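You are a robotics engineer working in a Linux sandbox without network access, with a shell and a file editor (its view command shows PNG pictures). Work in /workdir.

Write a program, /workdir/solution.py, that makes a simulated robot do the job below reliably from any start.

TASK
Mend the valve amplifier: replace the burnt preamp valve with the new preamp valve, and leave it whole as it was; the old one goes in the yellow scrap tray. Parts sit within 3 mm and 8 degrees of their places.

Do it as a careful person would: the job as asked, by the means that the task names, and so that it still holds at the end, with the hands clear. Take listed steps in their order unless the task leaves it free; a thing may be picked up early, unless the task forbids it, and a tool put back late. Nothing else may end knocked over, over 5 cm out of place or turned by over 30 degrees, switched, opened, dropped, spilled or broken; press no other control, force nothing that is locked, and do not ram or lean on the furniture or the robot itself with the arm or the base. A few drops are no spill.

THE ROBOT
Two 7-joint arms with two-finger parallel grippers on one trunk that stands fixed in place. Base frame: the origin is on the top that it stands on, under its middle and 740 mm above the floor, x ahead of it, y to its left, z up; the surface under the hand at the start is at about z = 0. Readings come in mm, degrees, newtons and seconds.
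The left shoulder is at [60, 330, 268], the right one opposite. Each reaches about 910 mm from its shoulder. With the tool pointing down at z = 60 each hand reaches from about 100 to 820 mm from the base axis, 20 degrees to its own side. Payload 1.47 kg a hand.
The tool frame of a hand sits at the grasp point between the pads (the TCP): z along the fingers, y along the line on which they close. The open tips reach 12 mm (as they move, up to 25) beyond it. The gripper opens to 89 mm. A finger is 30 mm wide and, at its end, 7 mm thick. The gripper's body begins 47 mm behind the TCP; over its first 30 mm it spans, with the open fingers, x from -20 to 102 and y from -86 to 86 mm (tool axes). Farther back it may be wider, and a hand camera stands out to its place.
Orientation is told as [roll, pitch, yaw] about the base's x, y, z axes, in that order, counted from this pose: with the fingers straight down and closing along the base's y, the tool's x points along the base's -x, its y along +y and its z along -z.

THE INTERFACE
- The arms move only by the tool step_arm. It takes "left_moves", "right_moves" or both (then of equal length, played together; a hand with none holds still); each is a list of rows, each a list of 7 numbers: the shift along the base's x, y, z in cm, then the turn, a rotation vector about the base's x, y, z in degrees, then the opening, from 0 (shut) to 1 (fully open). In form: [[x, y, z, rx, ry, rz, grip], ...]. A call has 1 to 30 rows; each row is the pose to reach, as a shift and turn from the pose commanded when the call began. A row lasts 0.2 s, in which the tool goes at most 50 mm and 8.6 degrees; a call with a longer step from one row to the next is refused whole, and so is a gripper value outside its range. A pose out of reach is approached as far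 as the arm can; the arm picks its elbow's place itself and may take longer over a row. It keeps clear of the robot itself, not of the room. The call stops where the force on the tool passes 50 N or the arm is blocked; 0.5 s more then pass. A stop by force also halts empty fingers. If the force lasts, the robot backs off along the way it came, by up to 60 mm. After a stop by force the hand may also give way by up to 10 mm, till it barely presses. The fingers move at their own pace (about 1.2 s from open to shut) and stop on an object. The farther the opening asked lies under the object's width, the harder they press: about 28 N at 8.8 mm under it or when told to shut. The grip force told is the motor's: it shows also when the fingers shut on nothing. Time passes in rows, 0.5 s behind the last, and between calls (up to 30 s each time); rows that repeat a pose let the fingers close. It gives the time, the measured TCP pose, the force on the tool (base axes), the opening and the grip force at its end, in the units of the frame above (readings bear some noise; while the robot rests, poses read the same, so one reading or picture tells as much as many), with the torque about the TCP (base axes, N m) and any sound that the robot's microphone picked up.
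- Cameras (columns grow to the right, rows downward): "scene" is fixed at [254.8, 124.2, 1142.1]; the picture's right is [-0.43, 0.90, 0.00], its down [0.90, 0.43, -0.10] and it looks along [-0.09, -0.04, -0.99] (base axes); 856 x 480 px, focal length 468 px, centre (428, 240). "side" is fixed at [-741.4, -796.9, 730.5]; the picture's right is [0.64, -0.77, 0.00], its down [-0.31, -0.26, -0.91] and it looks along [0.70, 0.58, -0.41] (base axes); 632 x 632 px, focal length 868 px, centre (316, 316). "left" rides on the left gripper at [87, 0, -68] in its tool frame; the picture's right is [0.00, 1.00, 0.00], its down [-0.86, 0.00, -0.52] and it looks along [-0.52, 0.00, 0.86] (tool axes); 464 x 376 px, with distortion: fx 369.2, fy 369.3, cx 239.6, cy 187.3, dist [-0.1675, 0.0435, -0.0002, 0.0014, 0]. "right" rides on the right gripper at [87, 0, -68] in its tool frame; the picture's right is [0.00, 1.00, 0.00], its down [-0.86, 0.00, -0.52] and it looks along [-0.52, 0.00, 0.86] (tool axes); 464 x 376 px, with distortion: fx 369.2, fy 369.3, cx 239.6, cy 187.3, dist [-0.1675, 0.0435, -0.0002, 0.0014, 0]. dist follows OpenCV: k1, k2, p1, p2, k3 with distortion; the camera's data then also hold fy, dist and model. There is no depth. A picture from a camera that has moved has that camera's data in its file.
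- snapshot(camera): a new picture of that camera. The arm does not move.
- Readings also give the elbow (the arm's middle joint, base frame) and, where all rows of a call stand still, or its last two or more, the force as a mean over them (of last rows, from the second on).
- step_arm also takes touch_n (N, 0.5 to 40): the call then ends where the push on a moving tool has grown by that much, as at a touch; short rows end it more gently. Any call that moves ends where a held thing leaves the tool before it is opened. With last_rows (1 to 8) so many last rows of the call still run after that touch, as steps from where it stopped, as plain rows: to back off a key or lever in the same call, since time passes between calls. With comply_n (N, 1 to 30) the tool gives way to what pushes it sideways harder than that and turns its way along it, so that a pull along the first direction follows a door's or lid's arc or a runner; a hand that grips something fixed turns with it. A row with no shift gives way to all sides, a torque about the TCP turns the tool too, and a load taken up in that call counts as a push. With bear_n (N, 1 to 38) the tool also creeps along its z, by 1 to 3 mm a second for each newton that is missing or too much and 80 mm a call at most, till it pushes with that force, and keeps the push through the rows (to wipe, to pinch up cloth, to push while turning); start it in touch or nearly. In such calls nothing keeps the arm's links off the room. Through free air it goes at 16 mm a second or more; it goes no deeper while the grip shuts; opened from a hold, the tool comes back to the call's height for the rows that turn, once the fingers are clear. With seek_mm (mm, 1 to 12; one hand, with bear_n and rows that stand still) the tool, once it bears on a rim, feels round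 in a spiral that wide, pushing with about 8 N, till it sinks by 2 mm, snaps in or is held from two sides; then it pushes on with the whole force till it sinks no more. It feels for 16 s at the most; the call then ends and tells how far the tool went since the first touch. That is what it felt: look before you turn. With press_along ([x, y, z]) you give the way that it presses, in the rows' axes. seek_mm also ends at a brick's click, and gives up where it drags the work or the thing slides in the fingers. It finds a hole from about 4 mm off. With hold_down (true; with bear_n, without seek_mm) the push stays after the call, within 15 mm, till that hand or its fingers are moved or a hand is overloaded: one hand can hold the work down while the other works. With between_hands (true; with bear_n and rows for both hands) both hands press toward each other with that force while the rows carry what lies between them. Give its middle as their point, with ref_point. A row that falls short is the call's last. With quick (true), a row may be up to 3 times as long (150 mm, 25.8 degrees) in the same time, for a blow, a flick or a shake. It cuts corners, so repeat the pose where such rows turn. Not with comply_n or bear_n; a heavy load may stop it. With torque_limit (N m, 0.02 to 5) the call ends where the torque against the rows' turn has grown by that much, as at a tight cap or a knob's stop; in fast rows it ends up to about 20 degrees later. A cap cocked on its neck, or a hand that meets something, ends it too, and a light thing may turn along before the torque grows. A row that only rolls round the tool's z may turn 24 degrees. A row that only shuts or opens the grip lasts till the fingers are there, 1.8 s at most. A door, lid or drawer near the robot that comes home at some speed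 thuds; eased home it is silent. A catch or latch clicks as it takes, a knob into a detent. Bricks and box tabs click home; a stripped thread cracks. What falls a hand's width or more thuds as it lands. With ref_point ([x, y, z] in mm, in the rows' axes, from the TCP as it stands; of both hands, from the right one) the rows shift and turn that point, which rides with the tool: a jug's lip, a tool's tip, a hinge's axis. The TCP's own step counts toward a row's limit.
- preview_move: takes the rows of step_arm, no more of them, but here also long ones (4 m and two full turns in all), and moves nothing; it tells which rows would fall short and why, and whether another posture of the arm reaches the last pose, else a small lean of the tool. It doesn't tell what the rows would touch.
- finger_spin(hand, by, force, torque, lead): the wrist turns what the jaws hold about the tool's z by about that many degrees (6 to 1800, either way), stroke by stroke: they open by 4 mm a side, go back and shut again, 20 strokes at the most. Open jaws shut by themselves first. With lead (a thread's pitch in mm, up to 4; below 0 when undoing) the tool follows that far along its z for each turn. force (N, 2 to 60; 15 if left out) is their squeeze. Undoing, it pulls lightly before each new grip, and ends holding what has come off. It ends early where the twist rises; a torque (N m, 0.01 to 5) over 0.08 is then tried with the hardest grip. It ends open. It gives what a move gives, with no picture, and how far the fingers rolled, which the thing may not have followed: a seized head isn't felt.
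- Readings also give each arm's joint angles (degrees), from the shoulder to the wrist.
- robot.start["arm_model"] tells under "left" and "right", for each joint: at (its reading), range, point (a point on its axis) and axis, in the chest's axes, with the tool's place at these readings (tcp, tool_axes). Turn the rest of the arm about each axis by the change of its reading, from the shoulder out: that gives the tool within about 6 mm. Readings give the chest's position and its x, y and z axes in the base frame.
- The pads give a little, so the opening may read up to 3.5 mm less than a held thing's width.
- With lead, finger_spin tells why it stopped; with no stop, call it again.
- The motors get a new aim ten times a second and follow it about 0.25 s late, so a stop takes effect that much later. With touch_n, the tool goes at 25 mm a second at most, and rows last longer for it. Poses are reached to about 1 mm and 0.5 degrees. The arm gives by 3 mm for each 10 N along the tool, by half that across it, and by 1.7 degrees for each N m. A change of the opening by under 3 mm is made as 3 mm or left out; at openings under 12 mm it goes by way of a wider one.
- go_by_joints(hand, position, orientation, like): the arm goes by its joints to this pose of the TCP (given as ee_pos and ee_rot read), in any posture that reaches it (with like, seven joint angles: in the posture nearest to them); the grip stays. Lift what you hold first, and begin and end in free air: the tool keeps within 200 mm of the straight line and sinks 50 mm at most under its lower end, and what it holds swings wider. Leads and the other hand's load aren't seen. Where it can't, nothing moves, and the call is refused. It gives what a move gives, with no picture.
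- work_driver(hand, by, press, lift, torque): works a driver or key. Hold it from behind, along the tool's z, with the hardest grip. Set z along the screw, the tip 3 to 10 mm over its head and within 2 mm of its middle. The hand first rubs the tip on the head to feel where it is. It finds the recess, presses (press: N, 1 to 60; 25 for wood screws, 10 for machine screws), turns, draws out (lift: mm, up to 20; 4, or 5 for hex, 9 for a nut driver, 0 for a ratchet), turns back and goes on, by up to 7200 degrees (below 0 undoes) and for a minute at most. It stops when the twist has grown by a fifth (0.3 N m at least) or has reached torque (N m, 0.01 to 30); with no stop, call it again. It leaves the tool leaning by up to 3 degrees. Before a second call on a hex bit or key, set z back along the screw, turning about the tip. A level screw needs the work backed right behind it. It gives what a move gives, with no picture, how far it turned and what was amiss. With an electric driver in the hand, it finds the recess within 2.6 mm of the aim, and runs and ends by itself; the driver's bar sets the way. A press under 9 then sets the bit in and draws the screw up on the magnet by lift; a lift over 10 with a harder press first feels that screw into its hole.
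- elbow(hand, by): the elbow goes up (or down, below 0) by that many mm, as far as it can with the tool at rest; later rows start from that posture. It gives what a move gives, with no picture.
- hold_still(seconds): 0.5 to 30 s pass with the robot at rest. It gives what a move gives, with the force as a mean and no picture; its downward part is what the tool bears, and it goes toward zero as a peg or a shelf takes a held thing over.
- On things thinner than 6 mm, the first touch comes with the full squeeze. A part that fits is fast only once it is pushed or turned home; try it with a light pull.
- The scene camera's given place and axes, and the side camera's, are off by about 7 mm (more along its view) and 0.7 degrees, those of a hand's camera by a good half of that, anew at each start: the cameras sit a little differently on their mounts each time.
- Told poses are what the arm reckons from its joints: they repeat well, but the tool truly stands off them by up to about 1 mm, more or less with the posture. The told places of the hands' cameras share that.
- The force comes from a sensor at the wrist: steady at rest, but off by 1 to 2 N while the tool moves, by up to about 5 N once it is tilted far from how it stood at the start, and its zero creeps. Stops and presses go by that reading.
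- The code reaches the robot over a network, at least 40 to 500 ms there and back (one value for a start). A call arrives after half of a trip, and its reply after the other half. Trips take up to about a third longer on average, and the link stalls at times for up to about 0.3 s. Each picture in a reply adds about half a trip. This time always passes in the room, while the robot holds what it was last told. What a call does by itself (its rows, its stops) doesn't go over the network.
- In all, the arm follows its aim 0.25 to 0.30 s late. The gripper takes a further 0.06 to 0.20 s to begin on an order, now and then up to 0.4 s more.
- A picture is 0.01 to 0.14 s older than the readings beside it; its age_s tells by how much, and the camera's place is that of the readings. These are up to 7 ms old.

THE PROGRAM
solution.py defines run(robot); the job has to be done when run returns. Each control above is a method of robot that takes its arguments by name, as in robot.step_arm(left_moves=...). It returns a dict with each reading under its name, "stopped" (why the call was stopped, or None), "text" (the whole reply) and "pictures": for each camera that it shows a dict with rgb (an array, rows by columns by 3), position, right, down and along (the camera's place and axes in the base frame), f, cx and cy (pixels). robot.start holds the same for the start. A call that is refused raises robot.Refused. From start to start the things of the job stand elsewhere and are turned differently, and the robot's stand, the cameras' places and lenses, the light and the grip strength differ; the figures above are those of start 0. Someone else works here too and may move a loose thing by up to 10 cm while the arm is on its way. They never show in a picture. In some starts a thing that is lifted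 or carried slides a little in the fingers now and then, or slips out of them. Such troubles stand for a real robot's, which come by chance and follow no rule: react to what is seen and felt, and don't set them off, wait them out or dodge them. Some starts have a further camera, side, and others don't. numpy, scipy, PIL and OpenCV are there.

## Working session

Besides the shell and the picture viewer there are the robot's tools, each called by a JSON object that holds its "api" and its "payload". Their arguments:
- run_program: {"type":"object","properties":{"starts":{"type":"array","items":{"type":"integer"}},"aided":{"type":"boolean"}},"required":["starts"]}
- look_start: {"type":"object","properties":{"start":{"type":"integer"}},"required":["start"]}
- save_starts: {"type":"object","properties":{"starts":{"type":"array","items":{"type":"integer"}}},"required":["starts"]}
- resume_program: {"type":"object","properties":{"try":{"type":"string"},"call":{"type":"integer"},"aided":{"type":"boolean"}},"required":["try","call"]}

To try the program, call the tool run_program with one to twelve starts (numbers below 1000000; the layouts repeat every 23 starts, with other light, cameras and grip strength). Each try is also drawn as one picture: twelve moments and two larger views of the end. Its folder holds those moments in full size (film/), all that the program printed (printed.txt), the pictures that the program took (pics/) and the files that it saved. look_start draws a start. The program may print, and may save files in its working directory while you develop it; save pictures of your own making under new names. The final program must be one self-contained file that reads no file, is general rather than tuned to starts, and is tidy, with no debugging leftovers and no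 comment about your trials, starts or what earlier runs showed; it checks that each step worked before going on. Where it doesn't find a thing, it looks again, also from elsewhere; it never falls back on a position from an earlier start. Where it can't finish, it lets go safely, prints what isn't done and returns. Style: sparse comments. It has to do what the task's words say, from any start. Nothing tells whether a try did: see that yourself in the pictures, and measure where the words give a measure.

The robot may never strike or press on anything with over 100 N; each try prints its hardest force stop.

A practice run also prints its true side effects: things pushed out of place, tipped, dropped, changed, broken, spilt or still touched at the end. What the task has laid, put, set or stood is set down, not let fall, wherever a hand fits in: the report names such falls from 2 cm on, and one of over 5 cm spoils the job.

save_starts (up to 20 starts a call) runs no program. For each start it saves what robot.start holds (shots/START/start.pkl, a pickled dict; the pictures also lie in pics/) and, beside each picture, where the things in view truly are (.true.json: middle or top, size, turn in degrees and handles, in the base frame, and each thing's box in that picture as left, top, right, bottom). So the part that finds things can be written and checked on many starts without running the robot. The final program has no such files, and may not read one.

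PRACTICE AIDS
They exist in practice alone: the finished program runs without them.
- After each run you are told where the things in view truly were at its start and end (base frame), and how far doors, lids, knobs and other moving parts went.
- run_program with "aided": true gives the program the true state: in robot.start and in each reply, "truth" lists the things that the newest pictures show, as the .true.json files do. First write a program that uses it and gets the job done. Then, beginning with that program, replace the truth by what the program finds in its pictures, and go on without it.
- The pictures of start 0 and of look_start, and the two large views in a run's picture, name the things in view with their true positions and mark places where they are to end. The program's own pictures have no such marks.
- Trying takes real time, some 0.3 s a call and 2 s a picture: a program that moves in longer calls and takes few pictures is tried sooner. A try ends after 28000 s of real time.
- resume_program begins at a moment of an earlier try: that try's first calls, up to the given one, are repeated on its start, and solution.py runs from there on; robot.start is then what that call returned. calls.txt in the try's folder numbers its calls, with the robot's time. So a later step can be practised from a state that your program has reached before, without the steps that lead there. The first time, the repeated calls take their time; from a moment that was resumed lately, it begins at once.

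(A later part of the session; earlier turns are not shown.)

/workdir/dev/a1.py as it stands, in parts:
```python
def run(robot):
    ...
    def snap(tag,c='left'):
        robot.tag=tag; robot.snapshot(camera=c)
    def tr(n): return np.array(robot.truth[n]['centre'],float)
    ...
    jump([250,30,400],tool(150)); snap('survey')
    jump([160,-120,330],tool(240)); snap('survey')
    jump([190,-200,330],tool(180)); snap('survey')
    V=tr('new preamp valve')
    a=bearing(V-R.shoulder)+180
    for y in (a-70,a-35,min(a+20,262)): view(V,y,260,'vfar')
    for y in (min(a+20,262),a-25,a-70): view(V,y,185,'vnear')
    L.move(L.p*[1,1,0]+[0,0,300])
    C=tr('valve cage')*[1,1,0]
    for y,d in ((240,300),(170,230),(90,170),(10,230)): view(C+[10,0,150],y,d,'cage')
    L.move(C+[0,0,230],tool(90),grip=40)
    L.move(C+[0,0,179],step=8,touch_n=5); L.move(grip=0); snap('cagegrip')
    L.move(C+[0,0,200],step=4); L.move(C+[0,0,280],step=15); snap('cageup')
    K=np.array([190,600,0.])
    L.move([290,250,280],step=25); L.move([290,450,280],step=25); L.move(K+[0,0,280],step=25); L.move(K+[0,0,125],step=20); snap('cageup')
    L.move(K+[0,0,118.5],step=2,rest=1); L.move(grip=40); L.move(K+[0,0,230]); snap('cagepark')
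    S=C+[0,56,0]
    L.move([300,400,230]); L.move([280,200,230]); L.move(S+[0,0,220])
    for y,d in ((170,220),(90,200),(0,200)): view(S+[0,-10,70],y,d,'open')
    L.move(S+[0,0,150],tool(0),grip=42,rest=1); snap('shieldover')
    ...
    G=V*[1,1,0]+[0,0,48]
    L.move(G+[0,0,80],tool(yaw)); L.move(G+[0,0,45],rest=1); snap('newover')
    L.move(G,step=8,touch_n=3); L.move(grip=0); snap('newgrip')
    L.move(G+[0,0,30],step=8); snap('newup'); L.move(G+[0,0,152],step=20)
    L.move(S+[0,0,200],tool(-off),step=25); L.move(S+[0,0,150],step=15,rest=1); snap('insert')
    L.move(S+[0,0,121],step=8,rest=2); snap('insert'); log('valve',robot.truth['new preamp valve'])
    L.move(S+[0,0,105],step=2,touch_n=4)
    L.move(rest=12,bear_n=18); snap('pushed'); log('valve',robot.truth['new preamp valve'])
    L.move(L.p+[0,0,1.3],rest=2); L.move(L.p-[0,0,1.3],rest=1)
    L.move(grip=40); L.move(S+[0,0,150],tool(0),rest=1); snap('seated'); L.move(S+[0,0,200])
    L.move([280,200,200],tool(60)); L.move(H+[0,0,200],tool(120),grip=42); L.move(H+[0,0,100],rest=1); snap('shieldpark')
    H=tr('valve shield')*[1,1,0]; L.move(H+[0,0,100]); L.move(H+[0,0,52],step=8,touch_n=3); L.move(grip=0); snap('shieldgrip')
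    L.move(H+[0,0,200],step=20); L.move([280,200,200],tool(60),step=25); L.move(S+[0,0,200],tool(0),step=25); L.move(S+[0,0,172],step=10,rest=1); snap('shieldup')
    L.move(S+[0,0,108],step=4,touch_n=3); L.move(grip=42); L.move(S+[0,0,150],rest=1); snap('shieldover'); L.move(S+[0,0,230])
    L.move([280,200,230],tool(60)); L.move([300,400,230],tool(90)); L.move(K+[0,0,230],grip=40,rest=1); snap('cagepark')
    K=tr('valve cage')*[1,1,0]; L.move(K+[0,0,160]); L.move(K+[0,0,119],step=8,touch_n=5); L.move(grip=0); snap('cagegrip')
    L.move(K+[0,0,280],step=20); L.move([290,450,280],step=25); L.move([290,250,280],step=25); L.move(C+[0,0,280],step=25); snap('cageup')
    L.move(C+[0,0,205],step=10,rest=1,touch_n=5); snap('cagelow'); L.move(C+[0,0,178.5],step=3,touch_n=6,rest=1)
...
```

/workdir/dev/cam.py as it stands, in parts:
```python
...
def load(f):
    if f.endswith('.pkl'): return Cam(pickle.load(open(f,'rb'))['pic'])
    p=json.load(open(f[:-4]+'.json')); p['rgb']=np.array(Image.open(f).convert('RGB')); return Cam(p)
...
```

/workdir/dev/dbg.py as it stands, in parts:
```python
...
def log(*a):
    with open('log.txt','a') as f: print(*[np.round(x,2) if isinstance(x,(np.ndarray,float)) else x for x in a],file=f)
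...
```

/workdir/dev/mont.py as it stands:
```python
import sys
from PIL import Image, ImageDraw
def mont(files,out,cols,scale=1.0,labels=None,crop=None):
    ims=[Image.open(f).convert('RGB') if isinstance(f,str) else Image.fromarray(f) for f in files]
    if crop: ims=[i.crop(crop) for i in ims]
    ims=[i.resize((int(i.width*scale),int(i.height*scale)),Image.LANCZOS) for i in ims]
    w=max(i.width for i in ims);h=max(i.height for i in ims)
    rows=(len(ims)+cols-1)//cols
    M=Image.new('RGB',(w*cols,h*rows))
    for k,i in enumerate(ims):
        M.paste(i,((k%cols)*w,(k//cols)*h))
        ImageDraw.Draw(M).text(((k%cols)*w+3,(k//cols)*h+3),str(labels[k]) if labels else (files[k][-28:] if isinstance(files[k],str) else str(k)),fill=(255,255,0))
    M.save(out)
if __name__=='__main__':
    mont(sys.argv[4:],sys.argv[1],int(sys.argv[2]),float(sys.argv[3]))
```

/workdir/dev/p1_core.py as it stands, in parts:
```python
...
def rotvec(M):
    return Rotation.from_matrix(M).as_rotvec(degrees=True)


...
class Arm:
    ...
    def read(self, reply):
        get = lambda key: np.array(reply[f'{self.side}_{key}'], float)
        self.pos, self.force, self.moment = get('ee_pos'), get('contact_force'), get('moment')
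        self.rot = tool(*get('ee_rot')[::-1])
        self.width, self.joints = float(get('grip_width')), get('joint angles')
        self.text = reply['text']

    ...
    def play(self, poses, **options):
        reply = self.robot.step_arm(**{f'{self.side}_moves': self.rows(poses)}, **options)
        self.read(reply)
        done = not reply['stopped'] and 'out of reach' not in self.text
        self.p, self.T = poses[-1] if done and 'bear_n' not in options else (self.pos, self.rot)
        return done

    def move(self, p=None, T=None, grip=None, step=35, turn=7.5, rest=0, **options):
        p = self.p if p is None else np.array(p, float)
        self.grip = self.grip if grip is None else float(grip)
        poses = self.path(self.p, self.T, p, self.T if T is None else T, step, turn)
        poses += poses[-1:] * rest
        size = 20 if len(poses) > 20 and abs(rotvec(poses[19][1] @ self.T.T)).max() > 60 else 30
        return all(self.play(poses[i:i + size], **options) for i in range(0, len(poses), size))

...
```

```bash
cd /workdir; cat > dev/lg.sh <<'E'
#!/bin/bash
# compact log: lg.sh run from to
awk -v a=$2 -v b=$3 '{ if ($1 ~ /^[0-9]+$/) n=$1; if (n>=a && n<=b) print }' runs/$1*/log.txt | sed -e 's/, /,/g' -e 's/ M \[[^]]*\]//' -e "s/ (left hand): the force on the tool changed by as much as was asked.*/ TOUCH/" -e 's/step l t //' | cut -c1-${4:-210}
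E
chmod +x dev/lg.sh; dev/lg.sh 008 1 12; echo ...; dev/lg.sh 008 104 194 | grep -v "preview\|snap"
```

```text
1 go_b r t 2.4 [606.3,-377.7,326.7] [9.4,29.5,-91.4] F [0.7,0.2,-0.8] w 88.8 J [99,-32,-97,95,-2,70,-88]  
2 go_b r t 4.3 [610.7,-516.2,408.8] [15.3,2.2,-107.9] F [-0.5,0.4,0.1] w 88.8 J [140,-10,-157,80,-2,75,-88]  
3 snap scene
4 5.4 [316.8,47.7,400.3] [0.0,0.0,0.1] F [-0.2,0.0,-0.2] w 88.8 J [37,-17,8,106,2,91,-134]  
5 go_b l t 9.3 [250.3,30.3,400.1] [-0.1,0.2,149.9] F [0.1,0.2,-0.1] w 88.8 J [55,-22,1,110,0,91,26]  
6 snap survey
7 go_b l t 12.5 [160.0,-120.2,330.3] [-0.1,0.0,-120.0] F [0.0,0.1,0.6] w 88.8 J [72,-3,4,104,0,79,137]  
8 snap survey
9 go_b l t 14.7 [190.4,-200.3,330.3] [-0.2,0.1,180.0] F [0.1,0.3,0.5] w 88.8 J [75,14,1,82,0,83,76]  
10 snap survey
11 preview every row is in reach
12 16.5 [165.7,-207.4,200.2] [0.2,-0.2,170.9] F [-0.3,0.2,0.4] w 88.8 J [74,16,4,101,-1,62,70]  
...
105 139.4 [219.9,-179.3,219.6] [0.0,0.0,170.1] F [-0.6,0.3,0.2] w 39.5 J [114,17,-46,102,13,66,53]  
valve {'name': 'new preamp valve','centre': [131.0,-202.0,39.0],'size': [21.0,21.0,54.0],'yaw': -113.0,'tilt': 0,'foot_top_z': [12.0,66.0]}
107 142.2 [131.0,-201.7,190.4] [0.0,0.1,-118.8] F [0.2,-0.1,0.5] w 42.5 J [130,23,-55,104,21,63,128]  
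108 143.7 [131.4,-201.2,104.8] [0.0,0.1,-119.0] F [-0.2,0.2,0.7] w 42.5 J [126,30,-49,109,28,53,124]  
valve {'name': 'new preamp valve','centre': [131.0,-202.0,39.0],'size': [21.0,21.0,54.0],'yaw': -113.0,'tilt': 0,'foot_top_z': [12.0,66.0]}
110 146.3 [131.2,-201.3,60.1] [0.0,0.1,-119.0] F [-0.2,0.4,0.7] w 42.5 J [123,35,-45,110,33,48,121] {'touch_n': 3} 
111 147.7 [131.3,-201.2,60.2] [0.0,0.0,-119.0] F [-0.2,0.4,0.7] w 21.2 J [123,35,-45,110,33,48,121]  
113 149.3 [131.1,-201.9,90.2] [0.0,0.0,-119.0] F [0.2,0.0,0.1] w 21.2 J [125,31,-48,110,30,51,123]  
114 150.9 [171.0,-191.5,180.7] [0.0,0.0,-119.0] F [-0.1,0.0,0.4] w 21.2 J [126,23,-55,105,22,62,123]  
116 153.8 [285.2,-169.9,180.6] [-0.1,0.1,170.4] F [-0.2,0.3,0.4] w 21.2 J [103,22,-43,102,17,62,44]  
117 155.9 [286.1,-168.9,55.4] [-0.1,0.1,170.0] F [-0.2,0.3,0.3] w 21.2 J [99,34,-37,108,27,46,37]  
118 157.5 [285.5,-169.4,48.0] [-0.1,0.0,170.0] F [-0.3,0.1,1.4] w 21.2 J [98,34,-36,108,28,45,37] {'touch_n': 2} ["stopped in row 5 TOUCH
119 158.7 [285.5,-169.4,47.9] [-0.1,0.0,170.0] F [-0.4,-0.3,0.8] w 41.5 J [98,34,-36,108,28,45,37]  
120 160.0 [284.5,-169.5,127.4] [-0.1,0.0,169.9] F [-0.1,-0.1,0.4] w 41.5 J [101,26,-40,106,20,54,41]  
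122 162.9 [286.1,-167.6,124.7] [0.1,-0.1,-119.7] F [-0.1,0.1,0.7] w 41.5 J [111,32,-53,106,30,57,105]  
125 166.6 [287.0,-170.9,124.7] [0.0,0.1,150.1] F [-0.1,0.3,0.5] w 41.5 J [97,25,-35,106,18,53,23]  
128 170.1 [283.2,-171.9,124.4] [0.0,-0.1,60.1] F [-0.2,0.0,0.5] w 41.5 J [84,22,-20,106,9,52,-60]  
131 173.6 [282.1,-168.4,124.5] [0.1,0.0,-30.0] F [-0.4,0.2,0.5] w 41.5 J [73,21,-8,107,3,51,-146]  
valve {'name': 'new preamp valve','centre': [285.0,-169.0,27.0],'size': [21.0,21.0,54.0],'yaw': 176.0,'tilt': 0,'foot_top_z': [0.0,54.0]} -273.93
133 178.4 [283.4,-168.9,126.3] [0.3,0.2,118.1] F [-0.2,-0.1,0.5] w 41.5 J [92,23,-29,107,14,52,-5]  
134 183.0 [284.4,-168.5,127.9] [0.3,0.1,-93.8] F [0.1,0.1,0.8] w 41.5 J [114,34,-57,105,33,59,130]  
135 184.3 [285.1,-169.3,92.9] [0.3,0.2,-94.0] F [-0.1,0.2,0.5] w 41.5 J [112,37,-54,106,36,55,128]  
137 186.9 [285.4,-169.0,48.5] [0.3,0.2,-94.0] F [0.1,0.3,0.6] w 41.5 J [110,41,-50,107,41,51,125] {'touch_n': 3} 
138 188.3 [285.1,-168.9,48.3] [0.3,0.2,-94.0] F [0.1,0.2,0.6] w 21.2 J [110,41,-50,107,41,51,125]  
140 189.9 [284.1,-169.5,78.4] [0.3,0.2,-94.1] F [0.2,0.2,0.5] w 21.2 J [112,38,-53,107,37,53,127]  
142 192.1 [284.7,-169.2,200.0] [0.3,0.2,-94.1] F [0.2,0.5,0.7] w 21.2 J [117,29,-62,99,27,68,133]  
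143 196.8 [201.1,-32.6,199.9] [-0.2,0.0,118.2] F [0.1,0.1,0.4] w 20.5 J [128,-24,-55,135,-22,61,25]  
144 200.6 [134.4,76.3,200.2] [0.1,-0.1,0.3] F [-0.2,-0.1,0.8] w 20.5 J [135,-66,-48,152,-43,85,-64]  
145 202.2 [134.9,76.4,150.0] [0.2,-0.1,0.3] F [-0.1,0.1,0.7] w 20.5 J [134,-64,-55,158,-49,78,-63]  
147 204.2 [134.0,76.0,121.0] [0.2,-0.1,0.3] F [0.2,0.1,0.8] w 20.5 J [134,-63,-61,160,-54,73,-62]  
valve {'name': 'new preamp valve','centre': [134.0,76.0,98.0],'size': [21.0,21.0,54.0],'yaw': -105.0,'tilt': 0,'foot_top_z': [71.0,125.0]}
149 205.6 [134.4,76.0,119.3] [0.2,-0.1,0.3] F [0.7,0.6,0.8] w 20.5 J [134,-63,-61,160,-55,73,-62] {'touch_n': 4} ["stopped in row 3 TOUCH
valve {'name': 'new preamp valve','centre': [135.0,76.0,88.0],'size': [21.0,21.0,54.0],'yaw': -105.0,'tilt': 0,'foot_top_z': [61.0,116.0]}
152 210.2 [134.6,75.6,111.7] [0.4,0.0,0.3] F [-0.4,6.2,14.9] w 20.5 J [135,-61,-63,161,-55,71,-62]  
153 211.3 [134.6,75.6,111.7] [0.4,0.0,0.3] F [-0.7,7.5,17.5] w 20.5 J [135,-61,-63,161,-55,71,-62]  
154 212.9 [134.6,75.7,111.7] [0.4,0.0,0.2] F [0.0,0.2,0.4] w 40.5 J [134,-61,-63,161,-55,71,-62]  
155 214.1 [134.8,76.4,144.1] [-0.4,0.1,-0.2] F [-0.1,0.1,0.6] w 40.5 J [133,-64,-56,159,-51,76,-64]  
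157 215.3 [134.3,76.9,194.3] [-0.5,0.1,-0.3] F [-0.1,0.0,0.6] w 40.5 J [134,-66,-48,154,-43,84,-65]  
158 217.8 [280.3,200.8,193.6] [-0.5,0.3,60.0] F [-0.3,0.2,0.4] w 40.5 J [97,-75,-50,154,-48,91,-42]  
159 220.1 [279.4,450.8,193.5] [-0.5,0.1,119.8] F [-0.4,0.2,0.3] w 40.5 J [51,-92,-51,153,-55,108,-30]  
160 221.5 [279.5,450.0,93.9] [-0.3,0.2,119.7] F [0.1,0.2,0.2] w 40.5 J [43,-96,-71,163,-74,100,-33]  
162 222.6 [281.2,452.0,94.1] [-0.4,0.2,119.7] F [-0.1,0.2,0.4] w 40.5 J [43,-96,-71,162,-74,100,-33]  
163 225.2 [281.3,451.5,46.2] [-0.3,0.2,119.7] F [-0.1,0.3,0.7] w 40.5 J [40,-95,-83,164,-85,96,-35] {'touch_n': 3} 
164 226.6 [281.2,451.3,46.0] [-0.3,0.2,119.7] F [-0.1,0.0,0.8] w 26.0 J [40,-95,-84,165,-85,96,-35]  
166 229.0 [280.7,451.4,194.4] [-0.3,0.2,119.7] F [-0.1,-0.1,0.1] w 26.0 J [51,-90,-51,152,-55,107,-31]  
167 231.8 [279.6,200.6,193.6] [-0.1,0.1,59.8] F [-0.3,0.5,0.4] w 26.0 J [96,-74,-50,154,-47,91,-42]  
168 234.2 [134.3,76.6,193.6] [-0.5,0.0,-0.2] F [-0.4,-0.3,0.2] w 26.0 J [133,-65,-48,154,-43,82,-65]  
169 235.7 [134.6,76.6,165.8] [-0.5,0.0,-0.1] F [-0.6,0.1,0.6] w 26.0 J [132,-64,-52,157,-46,79,-65]  
171 239.9 [135.3,76.0,107.2] [-0.5,0.0,-0.1] F [-0.2,0.5,1.4] w 26.0 J [132,-60,-63,162,-56,68,-63] {'touch_n': 3} ["stopped in row 17 TOUCH
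172 241.2 [135.3,76.0,107.2] [-0.5,0.0,-0.1] F [0.1,0.0,0.9] w 41.5 J [132,-60,-63,162,-56,68,-63]  
173 242.4 [134.4,76.2,149.8] [-0.5,0.0,-0.1] F [-0.2,0.4,0.5] w 41.5 J [132,-63,-54,159,-48,76,-65]  
175 243.8 [134.4,76.9,229.6] [-0.5,0.0,-0.2] F [0.2,0.4,0.4] w 41.5 J [133,-64,-43,149,-38,87,-66]  
176 246.3 [279.7,200.6,229.4] [0.3,0.0,60.0] F [0.0,0.2,0.8] w 41.5 J [99,-73,-45,149,-43,95,-42]  
177 249.0 [300.4,399.2,230.5] [0.0,0.0,89.7] F [-0.1,0.3,0.3] w 41.5 J [68,-90,-46,147,-50,112,-46]  
178 251.2 [189.8,599.9,229.9] [0.0,0.1,89.8] F [-0.1,0.0,0.8] w 41.5 J [37,-99,-48,138,-61,123,-89]  
180 253.3 [189.7,600.4,160.0] [0.0,0.0,89.7] F [-0.1,0.4,0.7] w 41.5 J [24,-96,-61,148,-68,110,-95]  
181 255.6 [190.1,600.4,118.3] [0.1,0.1,89.7] F [-0.2,0.3,0.9] w 41.5 J [20,-95,-69,151,-74,104,-97] {'touch_n': 5} 
182 258.2 [189.8,600.4,119.1] [0.0,0.2,89.7] F [-0.4,-0.1,0.5] w 12.0 J [20,-95,-69,151,-73,104,-97]  
184 261.6 [189.8,600.6,279.7] [0.1,0.2,89.7] F [-0.1,-0.1,-2.2] w 12.0 J [29,-82,-46,133,-51,114,-96]  
185 263.8 [289.8,450.7,279.3] [0.0,0.2,89.7] F [-0.1,0.3,-2.2] w 12.0 J [42,-68,-40,141,-37,99,-72]  
186 266.2 [289.3,250.2,279.5] [0.2,0.1,89.8] F [-0.1,0.2,-2.3] w 12.0 J [54,-54,-23,146,-18,85,-48]  
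187 269.3 [133.9,20.4,279.6] [0.1,0.1,89.8] F [0.1,0.2,-2.2] w 12.0 J [69,-31,5,137,3,74,-16]  
189 273.4 [134.7,20.7,204.3] [0.1,0.2,89.8] F [0.1,-0.5,-2.4] w 12.0 J [69,-29,6,147,3,60,-17] {'touch_n': 5} 
191 276.1 [134.8,19.4,183.8] [0.1,0.2,89.8] F [-0.2,-0.7,-2.0] w 12.0 J [69,-27,7,150,4,56,-17] {'touch_n': 6} ["stopped in row 10 TOUCH
192 277.6 [134.6,19.1,183.8] [0.0,0.0,89.8] F [0.0,0.4,0.7] w 39.5 J [68,-27,7,150,3,56,-17]  
193 278.8 [134.4,20.3,280.0] [0.0,0.1,89.8] F [-0.1,0.3,0.4] w 79.5 J [68,-31,6,137,3,74,-17]  
```

```bash
cd /workdir; dev/lg.sh 008 149 152 400; python3 - <<'E'
import pickle,glob
P=pickle.load(open('runs/008_start1/pics.pkl','rb'))
for p in P:
    if p['n']>100 or p['tag'].startswith('cage'):
        print(p['n'],p['tag'],p['pos'],p['rot'][2],[(t['name'][:8],t['centre'],t['yaw'],t['tilt']) for t in p['truth'] if t['name'] in (('valve cage',) if 'cage' in p['tag'] else ('new preamp valve',))])
E
python3 dev/mont.py /tmp/a.png 4 1 runs/008_start1/v{112,139,141,146,148,151,156,179,183,188,190,194}*.png
```

```text
149 205.6 [134.4,76.0,119.3] [0.2,-0.1,0.3] F [0.7,0.6,0.8] w 20.5 J [134,-63,-61,160,-55,73,-62] {'touch_n': 4} ["stopped in row 3 TOUCH
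150 208.8 [134.6,75.6,111.7] [0.4,0.0,0.3] F [-0.7,7.6,17.8] w 20.5 J [135,-61,-63,161,-55,71,-62] {'bear_n': 18} ['heard: snap']
151 snap pushed
valve {'name': 'new preamp valve','centre': [135.0,76.0,88.0],'size': [21.0,21.0,54.0],'yaw': -105.0,'tilt': 0,'foot_top_z': [61.0,116.0]}
152 210.2 [134.6,75.6,111.7] [0.4,0.0,0.3] F [-0.4,6.2,14.9] w 20.5 J [135,-61,-63,161,-55,71,-62]  
32 cage [171.5, 68.0, 346.9] -120.1 [('valve ca', [135.0, 20.0, 115.0], -90.0, 0)]
35 cage [166.0, 16.6, 284.7] 169.7 [('valve ca', [135.0, 20.0, 115.0], -90.0, 0)]
38 cage [145.0, 27.4, 232.4] 89.8 [('valve ca', [135.0, 20.0, 115.0], -90.0, 0)]
41 cage [123.6, 17.2, 285.3] 9.9 [('valve ca', [135.0, 20.0, 115.0], -90.0, 0)]
45 cagegrip [134.9, 20.5, 179.1] 89.9 [('valve ca', [135.0, 20.0, 115.0], -90.0, 0)]
48 cageup [134.9, 19.8, 280.2] 89.8 [('valve ca', [135.0, 19.0, 216.0], -90.0, 0)]
53 cageup [189.7, 600.7, 124.9] 89.8 [('valve ca', [190.0, 600.0, 61.0], -90.0, 0)]
57 cagepark [189.9, 599.6, 231.0] 89.8 [('valve ca', [190.0, 600.0, 55.0], -90.0, 0)]
104 trayafter [265.3, -331.0, 170.3] 90.0 [('new prea', [131.0, -202.0, 39.0], -113.0, 0)]
106 survey2 [219.9, -179.3, 219.6] 170.1 [('new prea', [131.0, -202.0, 39.0], -113.0, 0)]
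109 newover [131.4, -201.2, 104.8] -119.0 [('new prea', [131.0, -202.0, 39.0], -113.0, 0)]
112 newgrip [131.3, -201.2, 60.2] -119.0 [('new prea', [131.0, -202.0, 39.0], -113.0, 0)]
115 newup [171.0, -191.5, 180.7] -119.0 [('new prea', [171.0, -192.0, 159.0], -113.0, 0)]
123 work [286.1, -167.6, 124.7] -119.7 [('new prea', [285.0, -169.0, 27.0], 176.0, 0)]
126 work [287.0, -170.9, 124.7] 150.1 [('new prea', [285.0, -169.0, 27.0], 176.0, 0)]
129 work [283.2, -171.9, 124.4] 60.1 [('new prea', [285.0, -169.0, 27.0], 176.0, 0)]
132 work [282.1, -168.4, 124.5] -30.0 [('new prea', [285.0, -169.0, 27.0], 176.0, 0)]
136 newover [285.1, -169.3, 92.9] -94.0 [('new prea', [285.0, -169.0, 27.0], 176.0, 0)]
139 newgrip [285.1, -168.9, 48.3] -94.0 [('new prea', [285.0, -169.0, 27.0], 176.0, 0)]
141 newup [284.1, -169.5, 78.4] -94.1 [('new prea', [284.0, -170.0, 57.0], 176.0, 0)]
146 insert [134.9, 76.4, 150.0] 0.3 [('new prea', [135.0, 76.0, 127.0], -105.0, 0)]
148 insert [134.0, 76.0, 121.0] 0.3 [('new prea', [134.0, 76.0, 98.0], -105.0, 0)]
151 pushed [134.6, 75.6, 111.7] 0.3 [('new prea', [135.0, 76.0, 88.0], -105.0, 0)]
156 seated [134.8, 76.4, 144.1] -0.2 [('new prea', [135.0, 76.0, 89.0], -105.0, 0)]
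161 shieldpark [279.5, 450.0, 93.9] 119.7 [('new prea', [135.0, 76.0, 89.0], -105.0, 0)]
165 shieldgrip [281.2, 451.3, 46.0] 119.7 [('new prea', [135.0, 76.0, 89.0], -105.0, 0)]
170 shieldup [134.6, 76.6, 165.8] -0.1 [('new prea', [135.0, 76.0, 89.0], -105.0, 0)]
174 shieldover [134.4, 76.2, 149.8] -0.1 [('new prea', [135.0, 76.0, 89.0], -105.0, 0)]
179 cagepark [189.8, 599.9, 229.9] 89.8 [('valve ca', [190.0, 600.0, 55.0], -90.0, 0)]
183 cagegrip [189.8, 600.4, 119.1] 89.7 [('valve ca', [190.0, 629.0, 57.0], -90.0, 0)]
188 cageup [133.9, 20.4, 279.6] 89.8 [('valve ca', [134.0, 49.0, 217.0], -90.0, 0)]
190 cagelow [134.7, 20.7, 204.3] 89.8 [('valve ca', [135.0, 47.0, 141.0], -90.0, 4)]
194 done [134.4, 20.3, 280.0] 89.8 [('new prea', [135.0, 76.0, 89.0], -105.0, 0)]
```

View /tmp/a.png

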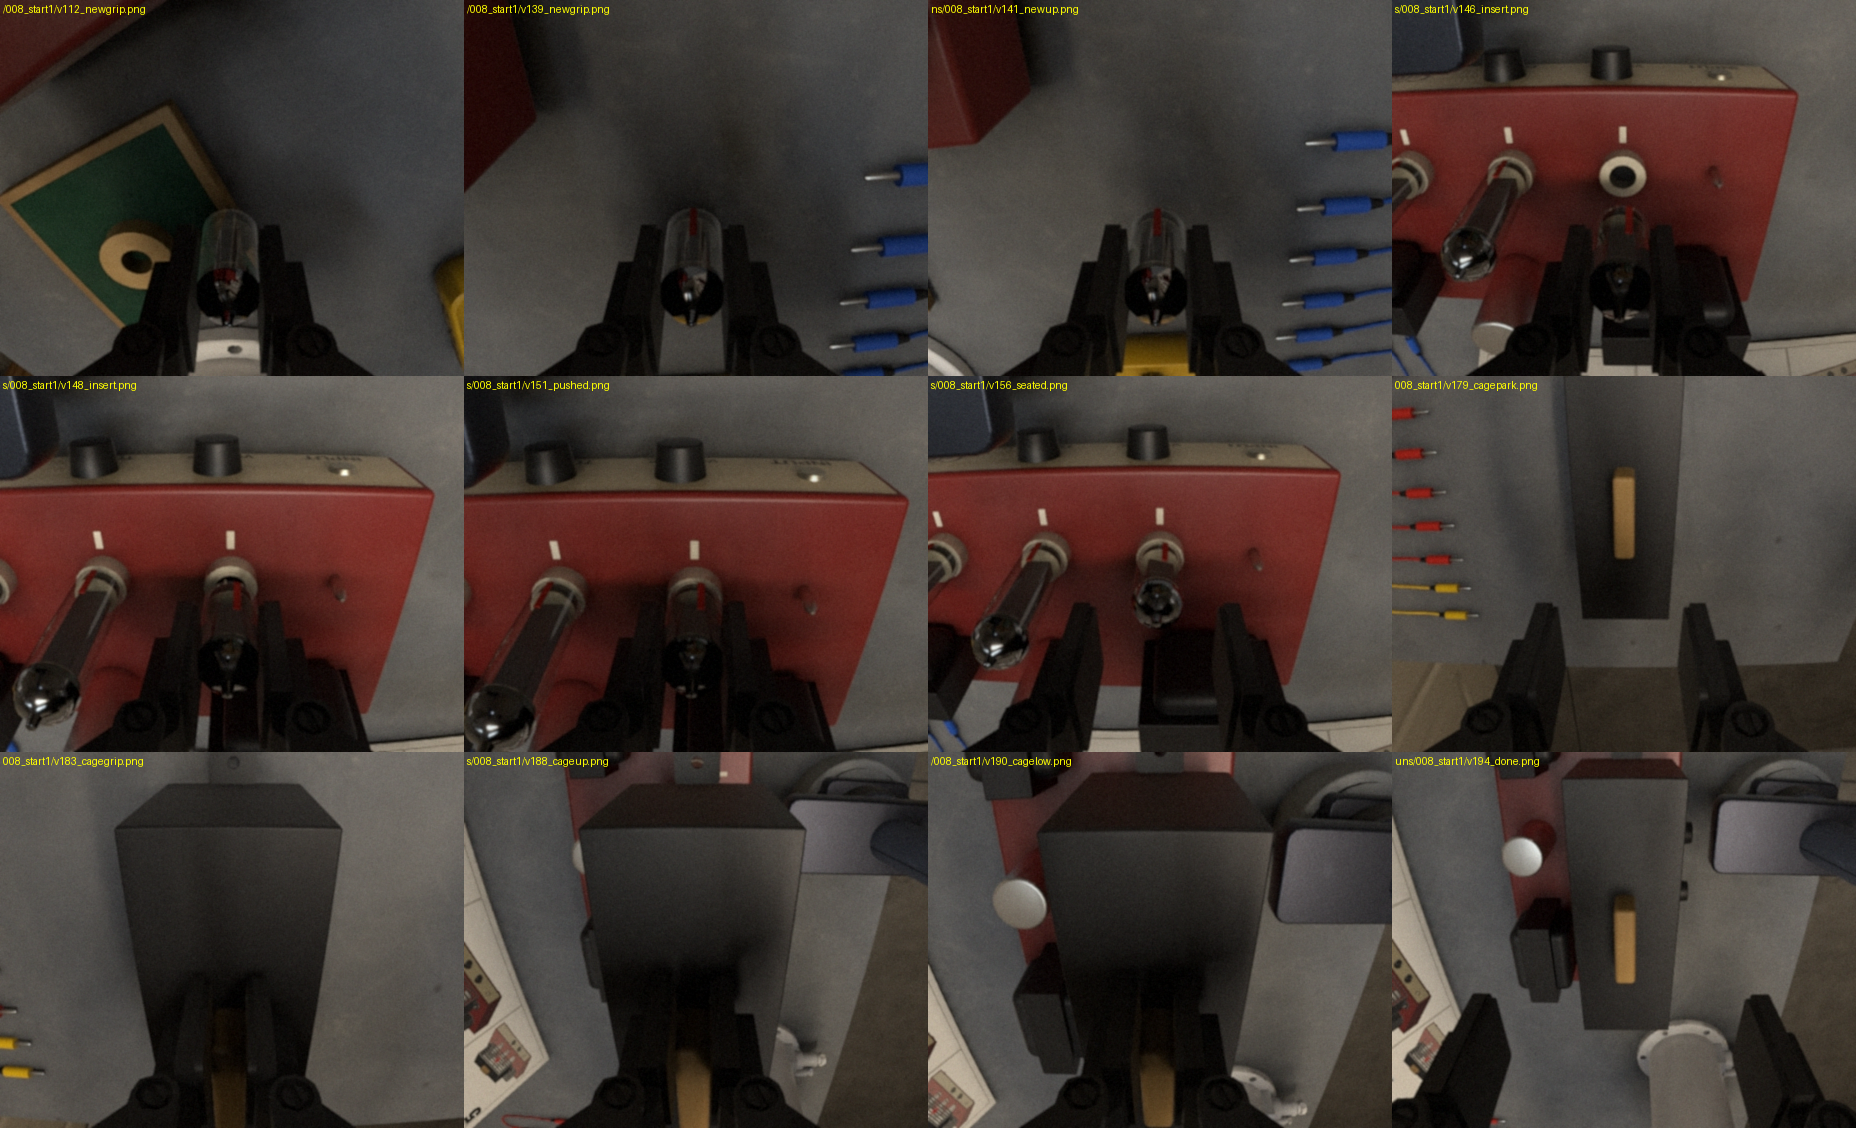

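```bash
cd /workdir; python3 - <<'E'
s=open('dev/p1_core.py').read()
s=s.replace("""        self.p, self.T = poses[-1] if done and 'bear_n' not in options else (self.pos, self.rot)
""","""        if done and 'bear_n' not in options:
            self.p, self.T = poses[-1]
        else:
            self.p = self.pos
            if np.linalg.norm(rotvec(poses[-1][1] @ self.T.T)) > .01:
                self.T = self.rot
""")
open('dev/p1_core.py','w').write(s)
s=open('dev/a1.py').read()
s=s.replace("L.move(grip=0); snap('","snap('preclose'); L.move(grip=0); snap('")
s=s.replace("L.move(L.p+[0,0,1.3],rest=2); L.move(L.p-[0,0,1.3],rest=1)\n","L.move(L.p+[0,0,4.5],rest=2)\n")
s=s.replace("    C=tr('valve cage')*[1,1,0]\n","    if robot.truth['new preamp valve']['tilt']>10: return\n    C=tr('valve cage')*[1,1,0]\n")
open('dev/a1.py','w').write(s)
E
cat dev/p1_core.py dev/dbg.py dev/a1.py > solution.py
```

```text
(no output)
```

{"api": "run_program", "payload": {"starts": [5,18,19,3,7,10,16,13], "aided": true}}

```text
start 5: the program ran to its end; ended at 35 s after 29 calls; force stops 0; side effects: none; picture: runs/009_start5/film.png
truly, at the start (base frame, mm): new preamp valve middle [112.0, -139.0, 24.0], turned 14.0 degrees; power valve middle [135.0, 20.0, 100.0], turned -90.0 degrees; rectifier valve middle [135.0, -36.0, 96.0], turned -90.0 degrees; valve shield middle [135.0, 76.0, 89.0], turned -90.0 degrees; valve cage middle [135.0, 20.0, 115.0], turned -90.0 degrees; yellow scrap tray top [265.0, -332.0, 4.0], turned 90.0 degrees; amplifier leaflet middle [443.0, 118.0, 133.0], turned -92.0 degrees; valve amplifier middle [158.0, 20.0, 59.0], turned -90.0 degrees; blue mini plug middle [374.0, -152.0, 5.0], turned 90.0 degrees; blue harness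 lead middle [449.0, -169.0, 2.0]; blue mini plug middle [374.0, -188.0, 5.0], turned 90.0 degrees; blue mini plug middle [374.0, -222.0, 5.0], turned 90.0 degrees; blue mini plug middle [374.0, -258.0, 5.0], turned 90.0 degrees; blue mini plug middle [374.0, -292.0, 5.0], turned 90.0 degrees; yellow scrap tray middle [265.0, -332.0, 13.0], turned -90.0 degrees; blue mini plug middle [374.0, -328.0, 5.0], turned 90.0 degrees
truly, at the end (base frame, mm): new preamp valve middle [112.0, -139.0, 24.0], turned 14.0 degrees; power valve middle [135.0, 20.0, 100.0], turned -90.0 degrees; rectifier valve middle [135.0, -36.0, 96.0], turned -90.0 degrees; valve shield middle [135.0, 76.0, 89.0], turned -90.0 degrees; valve cage middle [135.0, 20.0, 115.0], turned -90.0 degrees; yellow scrap tray top [265.0, -332.0, 4.0], turned 90.0 degrees; spare valve board middle [88.0, -213.0, 11.0], turned -89.0 degrees; valve amplifier middle [158.0, 20.0, 59.0], turned -90.0 degrees; yellow scrap tray middle [265.0, -332.0, 13.0], turned -90.0 degrees; blue mini plug middle [374.0, -152.0, 5.0], turned 90.0 degrees; blue mini plug middle [374.0, -188.0, 5.0], turned 90.0 degrees; blue mini plug middle [374.0, -222.0, 5.0], turned 90.0 degrees; blue mini plug middle [374.0, -258.0, 5.0], turned 90.0 degrees; blue mini plug middle [374.0, -292.0, 5.0], turned 90.0 degrees; blue mini plug middle [374.0, -328.0, 5.0], turned 90.0 degrees

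start 18: the program ran to its end; ended at 23 s after 23 calls; force stops 0; side effects: none; picture: runs/009_start18/film.png
truly, at the start (base frame, mm): new preamp valve middle [35.0, -217.0, 10.0], turned 95.0 degrees; valve cage middle [135.0, 20.0, 115.0], turned -90.0 degrees; yellow scrap tray top [265.0, -332.0, 4.0], turned 90.0 degrees; amplifier leaflet middle [447.0, 123.0, 133.0], turned -94.0 degrees; valve amplifier middle [158.0, 20.0, 59.0], turned -90.0 degrees
truly, at the end (base frame, mm): new preamp valve middle [35.0, -217.0, 10.0], turned 95.0 degrees; valve cage middle [135.0, 20.0, 115.0], turned -90.0 degrees; yellow scrap tray top [265.0, -332.0, 4.0], turned 90.0 degrees; spare valve board middle [126.0, -211.0, 11.0], turned -80.0 degrees; valve amplifier middle [158.0, 20.0, 59.0], turned -90.0 degrees; yellow scrap tray middle [265.0, -332.0, 13.0], turned -90.0 degrees; blue mini plug middle [374.0, -188.0, 5.0], turned 90.0 degrees; blue mini plug middle [374.0, -222.0, 5.0], turned 90.0 degrees

start 19: the program ran to its end; ended at 29 s after 29 calls; force stops 0; side effects: none; picture: runs/009_start19/film.png
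truly, at the start (base frame, mm): new preamp valve middle [195.0, -240.0, 10.0], turned 97.0 degrees; power valve middle [135.0, 20.0, 100.0], turned -90.0 degrees; rectifier valve middle [135.0, -36.0, 96.0], turned -90.0 degrees; valve shield middle [135.0, 76.0, 89.0], turned -90.0 degrees; valve cage middle [135.0, 20.0, 115.0], turned -90.0 degrees; yellow scrap tray top [265.0, -332.0, 4.0], turned 90.0 degrees; amplifier leaflet middle [443.0, 84.0, 133.0], turned -87.0 degrees; blue mini plug middle [374.0, -328.0, 5.0], turned 90.0 degrees; blue mini plug middle [374.0, -292.0, 5.0], turned 90.0 degrees; yellow scrap tray middle [265.0, -332.0, 13.0], turned -90.0 degrees; blue mini plug middle [374.0, -258.0, 5.0], turned 90.0 degrees; blue mini plug middle [374.0, -222.0, 5.0], turned 90.0 degrees; blue harness lead middle [449.0, -309.0, 2.0]; blue mini plug middle [374.0, -188.0, 5.0], turned 90.0 degrees; blue harness lead middle [449.0, -239.0, 2.0]; valve amplifier middle [158.0, 20.0, 59.0], turned -90.0 degrees
truly, at the end (base frame, mm): new preamp valve middle [195.0, -240.0, 10.0], turned 97.0 degrees; power valve middle [135.0, 20.0, 100.0], turned -90.0 degrees; rectifier valve middle [135.0, -36.0, 96.0], turned -90.0 degrees; valve shield middle [135.0, 76.0, 89.0], turned -90.0 degrees; valve cage middle [135.0, 20.0, 115.0], turned -90.0 degrees; yellow scrap tray top [265.0, -332.0, 4.0], turned 90.0 degrees; spare valve board middle [102.0, -213.0, 11.0], turned -91.0 degrees; yellow scrap tray middle [265.0, -332.0, 13.0], turned -90.0 degrees; valve amplifier middle [158.0, 20.0, 59.0], turned -90.0 degrees

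start 3: the program ran to its end; ended at 257 s after 198 calls; force stops 0; side effects: none; picture: runs/009_start3/film.png
truly, at the start (base frame, mm): new preamp valve middle [148.0, -101.0, 27.0], turned -39.0 degrees; power valve middle [135.0, 70.0, 100.0], turned -90.0 degrees; rectifier valve middle [135.0, 14.0, 96.0], turned -90.0 degrees; valve shield middle [135.0, 126.0, 89.0], turned -90.0 degrees; valve cage middle [135.0, 70.0, 115.0], turned -90.0 degrees; yellow scrap tray top [265.0, -282.0, 4.0], turned 90.0 degrees; amplifier leaflet middle [450.0, 165.0, 133.0], turned -97.0 degrees; blue mini plug middle [374.0, -138.0, 5.0], turned 90.0 degrees; blue mini plug middle [374.0, -172.0, 5.0], turned 90.0 degrees; blue mini plug middle [374.0, -102.0, 5.0], turned 90.0 degrees; blue mini plug middle [374.0, -208.0, 5.0], turned 90.0 degrees; blue mini plug middle [374.0, -242.0, 5.0], turned 90.0 degrees; blue harness lead middle [449.0, -119.0, 2.0]; blue harness lead middle [449.0, -189.0, 2.0]; blue mini plug middle [374.0, -278.0, 5.0], turned 90.0 degrees; blue harness lead middle [449.0, -259.0, 2.0]
truly, at the end (base frame, mm): new preamp valve middle [135.0, 126.0, 89.0], turned -90.0 degrees; power valve middle [135.0, 70.0, 100.0], turned -90.0 degrees; rectifier valve middle [135.0, 14.0, 96.0], turned -90.0 degrees; valve shield middle [135.0, 126.0, 90.0], turned -101.0 degrees; valve cage middle [135.0, 70.0, 116.0], turned -90.0 degrees; burnt preamp valve middle [266.0, -281.0, 31.0], turned 1.0 degrees; yellow scrap tray top [265.0, -282.0, 4.0], turned 90.0 degrees; valve amplifier middle [158.0, 70.0, 59.0], turned -90.0 degrees; spare valve board middle [92.0, -160.0, 11.0], turned -92.0 degrees; amplifier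 leaflet middle [450.0, 165.0, 133.0], turned -97.0 degrees; blue mini plug middle [374.0, -102.0, 5.0], turned 90.0 degrees; blue mini plug middle [374.0, -138.0, 5.0], turned 90.0 degrees; blue mini plug middle [374.0, -172.0, 5.0], turned 90.0 degrees

start 7: the program ran to its end; ended at 256 s after 190 calls; force stops 0; side effects: none; picture: runs/009_start7/film.png
truly, at the start (base frame, mm): new preamp valve middle [67.0, -219.0, 39.0], turned -20.0 degrees; power valve middle [135.0, 20.0, 100.0], turned -90.0 degrees; rectifier valve middle [135.0, -36.0, 96.0], turned -90.0 degrees; valve shield middle [135.0, 76.0, 89.0], turned -90.0 degrees; valve cage middle [135.0, 20.0, 115.0], turned -90.0 degrees; yellow scrap tray top [265.0, -332.0, 4.0], turned 90.0 degrees; amplifier leaflet middle [456.0, 154.0, 133.0], turned -69.0 degrees; blue mini plug middle [374.0, -222.0, 5.0], turned 90.0 degrees; blue mini plug middle [374.0, -258.0, 5.0], turned 90.0 degrees; blue mini plug middle [374.0, -188.0, 5.0], turned 90.0 degrees; blue mini plug middle [374.0, -292.0, 5.0], turned 90.0 degrees; blue mini plug middle [374.0, -152.0, 5.0], turned 90.0 degrees; valve amplifier middle [158.0, 20.0, 59.0], turned -90.0 degrees; yellow scrap tray middle [265.0, -332.0, 13.0], turned -90.0 degrees; blue mini plug middle [374.0, -328.0, 5.0], turned 90.0 degrees; blue harness lead middle [449.0, -239.0, 2.0]
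truly, at the end (base frame, mm): new preamp valve middle [135.0, 76.0, 89.0], turned -78.0 degrees; power valve middle [135.0, 20.0, 100.0], turned -90.0 degrees; rectifier valve middle [135.0, -36.0, 96.0], turned -90.0 degrees; valve shield middle [135.0, 76.0, 90.0], turned -83.0 degrees; valve cage middle [135.0, 20.0, 116.0], turned -90.0 degrees; yellow scrap tray top [265.0, -332.0, 4.0], turned 90.0 degrees; valve amplifier middle [158.0, 20.0, 59.0], turned -90.0 degrees; spare valve board middle [102.0, -213.0, 11.0], turned -92.0 degrees; amplifier leaflet middle [456.0, 154.0, 133.0], turned -69.0 degrees; blue mini plug middle [374.0, -152.0, 5.0], turned 90.0 degrees; blue mini plug middle [374.0, -188.0, 5.0], turned 90.0 degrees; blue mini plug middle [374.0, -222.0, 5.0], turned 90.0 degrees

start 10: the program ran to its end; ended at 258 s after 198 calls; force stops 0; side effects: none; picture: runs/009_start10/film.png
truly, at the start (base frame, mm): new preamp valve middle [42.0, -174.0, 27.0], turned 100.0 degrees; power valve middle [135.0, 70.0, 100.0], turned -90.0 degrees; rectifier valve middle [135.0, 14.0, 96.0], turned -90.0 degrees; valve shield middle [135.0, 126.0, 89.0], turned -90.0 degrees; valve cage middle [135.0, 70.0, 115.0], turned -90.0 degrees; yellow scrap tray top [265.0, -282.0, 4.0], turned 90.0 degrees; blue mini plug middle [374.0, -102.0, 5.0], turned 90.0 degrees; blue mini plug middle [374.0, -138.0, 5.0], turned 90.0 degrees; blue mini plug middle [374.0, -172.0, 5.0], turned 90.0 degrees; amplifier leaflet middle [445.0, 136.0, 133.0], turned -90.0 degrees; blue harness lead middle [449.0, -120.0, 2.0]; blue mini plug middle [374.0, -208.0, 5.0], turned 90.0 degrees; blue harness lead middle [449.0, -190.0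, 2.0]; blue mini plug middle [374.0, -242.0, 5.0], turned 90.0 degrees; blue mini plug middle [374.0, -278.0, 5.0], turned 90.0 degrees; blue harness lead middle [449.0, -260.0, 2.0]
truly, at the end (base frame, mm): new preamp valve middle [135.0, 126.0, 89.0], turned -71.0 degrees; power valve middle [135.0, 70.0, 100.0], turned -90.0 degrees; rectifier valve middle [135.0, 14.0, 96.0], turned -90.0 degrees; valve shield middle [135.0, 126.0, 90.0], turned -97.0 degrees; valve cage middle [135.0, 70.0, 116.0], turned -90.0 degrees; burnt preamp valve middle [265.0, -282.0, 31.0], turned 0.0 degrees; yellow scrap tray top [265.0, -282.0, 4.0], turned 90.0 degrees; valve amplifier middle [158.0, 70.0, 59.0], turned -90.0 degrees; amplifier leaflet middle [445.0, 136.0, 133.0], turned -90.0 degrees; spare valve board middle [98.0, -213.0, 11.0], turned -103.0 degrees; blue mini plug middle [374.0, -102.0, 5.0], turned 90.0 degrees; blue mini plug middle [374.0, -138.0, 5.0], turned 90.0 degrees; blue mini plug middle [374.0, -172.0, 5.0], turned 90.0 degrees

start 16: the program ran to its end; ended at 238 s after 190 calls; force stops 0; side effects: none; picture: runs/009_start16/film.png
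truly, at the start (base frame, mm): new preamp valve middle [156.0, -268.0, 27.0], turned -16.0 degrees; valve cage middle [135.0, 20.0, 115.0], turned -90.0 degrees; yellow scrap tray top [265.0, -332.0, 4.0], turned 90.0 degrees; blue mini plug middle [374.0, -292.0, 5.0], turned 90.0 degrees; blue mini plug middle [374.0, -328.0, 5.0], turned 90.0 degrees; blue mini plug middle [374.0, -258.0, 5.0], turned 90.0 degrees; yellow scrap tray middle [265.0, -332.0, 13.0], turned -90.0 degrees; amplifier leaflet middle [456.0, 192.0, 133.0], turned -95.0 degrees; blue mini plug middle [374.0, -222.0, 5.0], turned 90.0 degrees; blue harness lead middle [449.0, -309.0, 2.0]; blue mini plug middle [374.0, -188.0, 5.0], turned 90.0 degrees; valve amplifier middle [158.0, 20.0, 59.0], turned -90.0 degrees; blue harness lead middle [449.0, -239.0, 2.0]; blue mini plug middle [374.0, -152.0, 5.0], turned 90.0 degrees; blue harness lead middle [449.0, -169.0, 2.0]
truly, at the end (base frame, mm): new preamp valve middle [135.0, 74.0, 89.0], turned -90.0 degrees; valve shield middle [278.0, 242.0, 13.0], turned 31.0 degrees; valve cage middle [135.0, 20.0, 116.0], turned -90.0 degrees; burnt preamp valve middle [266.0, -332.0, 31.0], turned 0.0 degrees; yellow scrap tray top [265.0, -332.0, 4.0], turned 90.0 degrees; valve amplifier middle [158.0, 20.0, 59.0], turned -90.0 degrees; spare valve board middle [100.0, -210.0, 11.0], turned -90.0 degrees; blue mini plug middle [374.0, -152.0, 5.0], turned 90.0 degrees; amplifier leaflet middle [456.0, 192.0, 133.0], turned -95.0 degrees; blue mini plug middle [374.0, -188.0, 5.0], turned 90.0 degrees; blue mini plug middle [374.0, -222.0, 5.0], turned 90.0 degrees

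start 13: the program ran to its end; ended at 255 s after 198 calls; force stops 0; side effects: none; picture: runs/009_start13/film.png
truly, at the start (base frame, mm): new preamp valve middle [120.0, -114.0, 39.0], turned -14.0 degrees; power valve middle [135.0, 70.0, 100.0], turned -90.0 degrees; rectifier valve middle [135.0, 14.0, 96.0], turned -90.0 degrees; valve shield middle [135.0, 126.0, 89.0], turned -90.0 degrees; valve cage middle [135.0, 70.0, 115.0], turned -90.0 degrees; yellow scrap tray top [265.0, -282.0, 4.0], turned 90.0 degrees; amplifier leaflet middle [458.0, 160.0, 133.0], turned -72.0 degrees; blue mini plug middle [374.0, -102.0, 5.0], turned 90.0 degrees; blue mini plug middle [374.0, -138.0, 5.0], turned 90.0 degrees; blue mini plug middle [374.0, -172.0, 5.0], turned 90.0 degrees; blue harness lead middle [449.0, -119.0, 2.0]; blue mini plug middle [374.0, -208.0, 5.0], turned 90.0 degrees; blue harness lead middle [449.0, -189.0, 2.0]; blue mini plug middle [374.0, -242.0, 5.0], turned 90.0 degrees; blue mini plug middle [374.0, -278.0, 5.0], turned 90.0 degrees; blue harness lead middle [449.0, -259.0, 2.0]
truly, at the end (base frame, mm): new preamp valve middle [134.0, 126.0, 89.0], turned -90.0 degrees; power valve middle [135.0, 70.0, 100.0], turned -90.0 degrees; rectifier valve middle [135.0, 14.0, 96.0], turned -90.0 degrees; valve shield middle [134.0, 126.0, 90.0], turned -87.0 degrees; valve cage middle [135.0, 70.0, 116.0], turned -90.0 degrees; burnt preamp valve middle [267.0, -282.0, 31.0], turned 0.0 degrees; yellow scrap tray top [265.0, -282.0, 4.0], turned 90.0 degrees; valve amplifier middle [158.0, 70.0, 59.0], turned -90.0 degrees; spare valve board middle [95.0, -155.0, 11.0], turned -86.0 degrees; amplifier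 leaflet middle [458.0, 160.0, 133.0], turned -72.0 degrees; blue mini plug middle [374.0, -102.0, 5.0], turned 90.0 degrees; blue mini plug middle [374.0, -138.0, 5.0], turned 90.0 degrees; blue mini plug middle [374.0, -172.0, 5.0], turned 90.0 degrees
```

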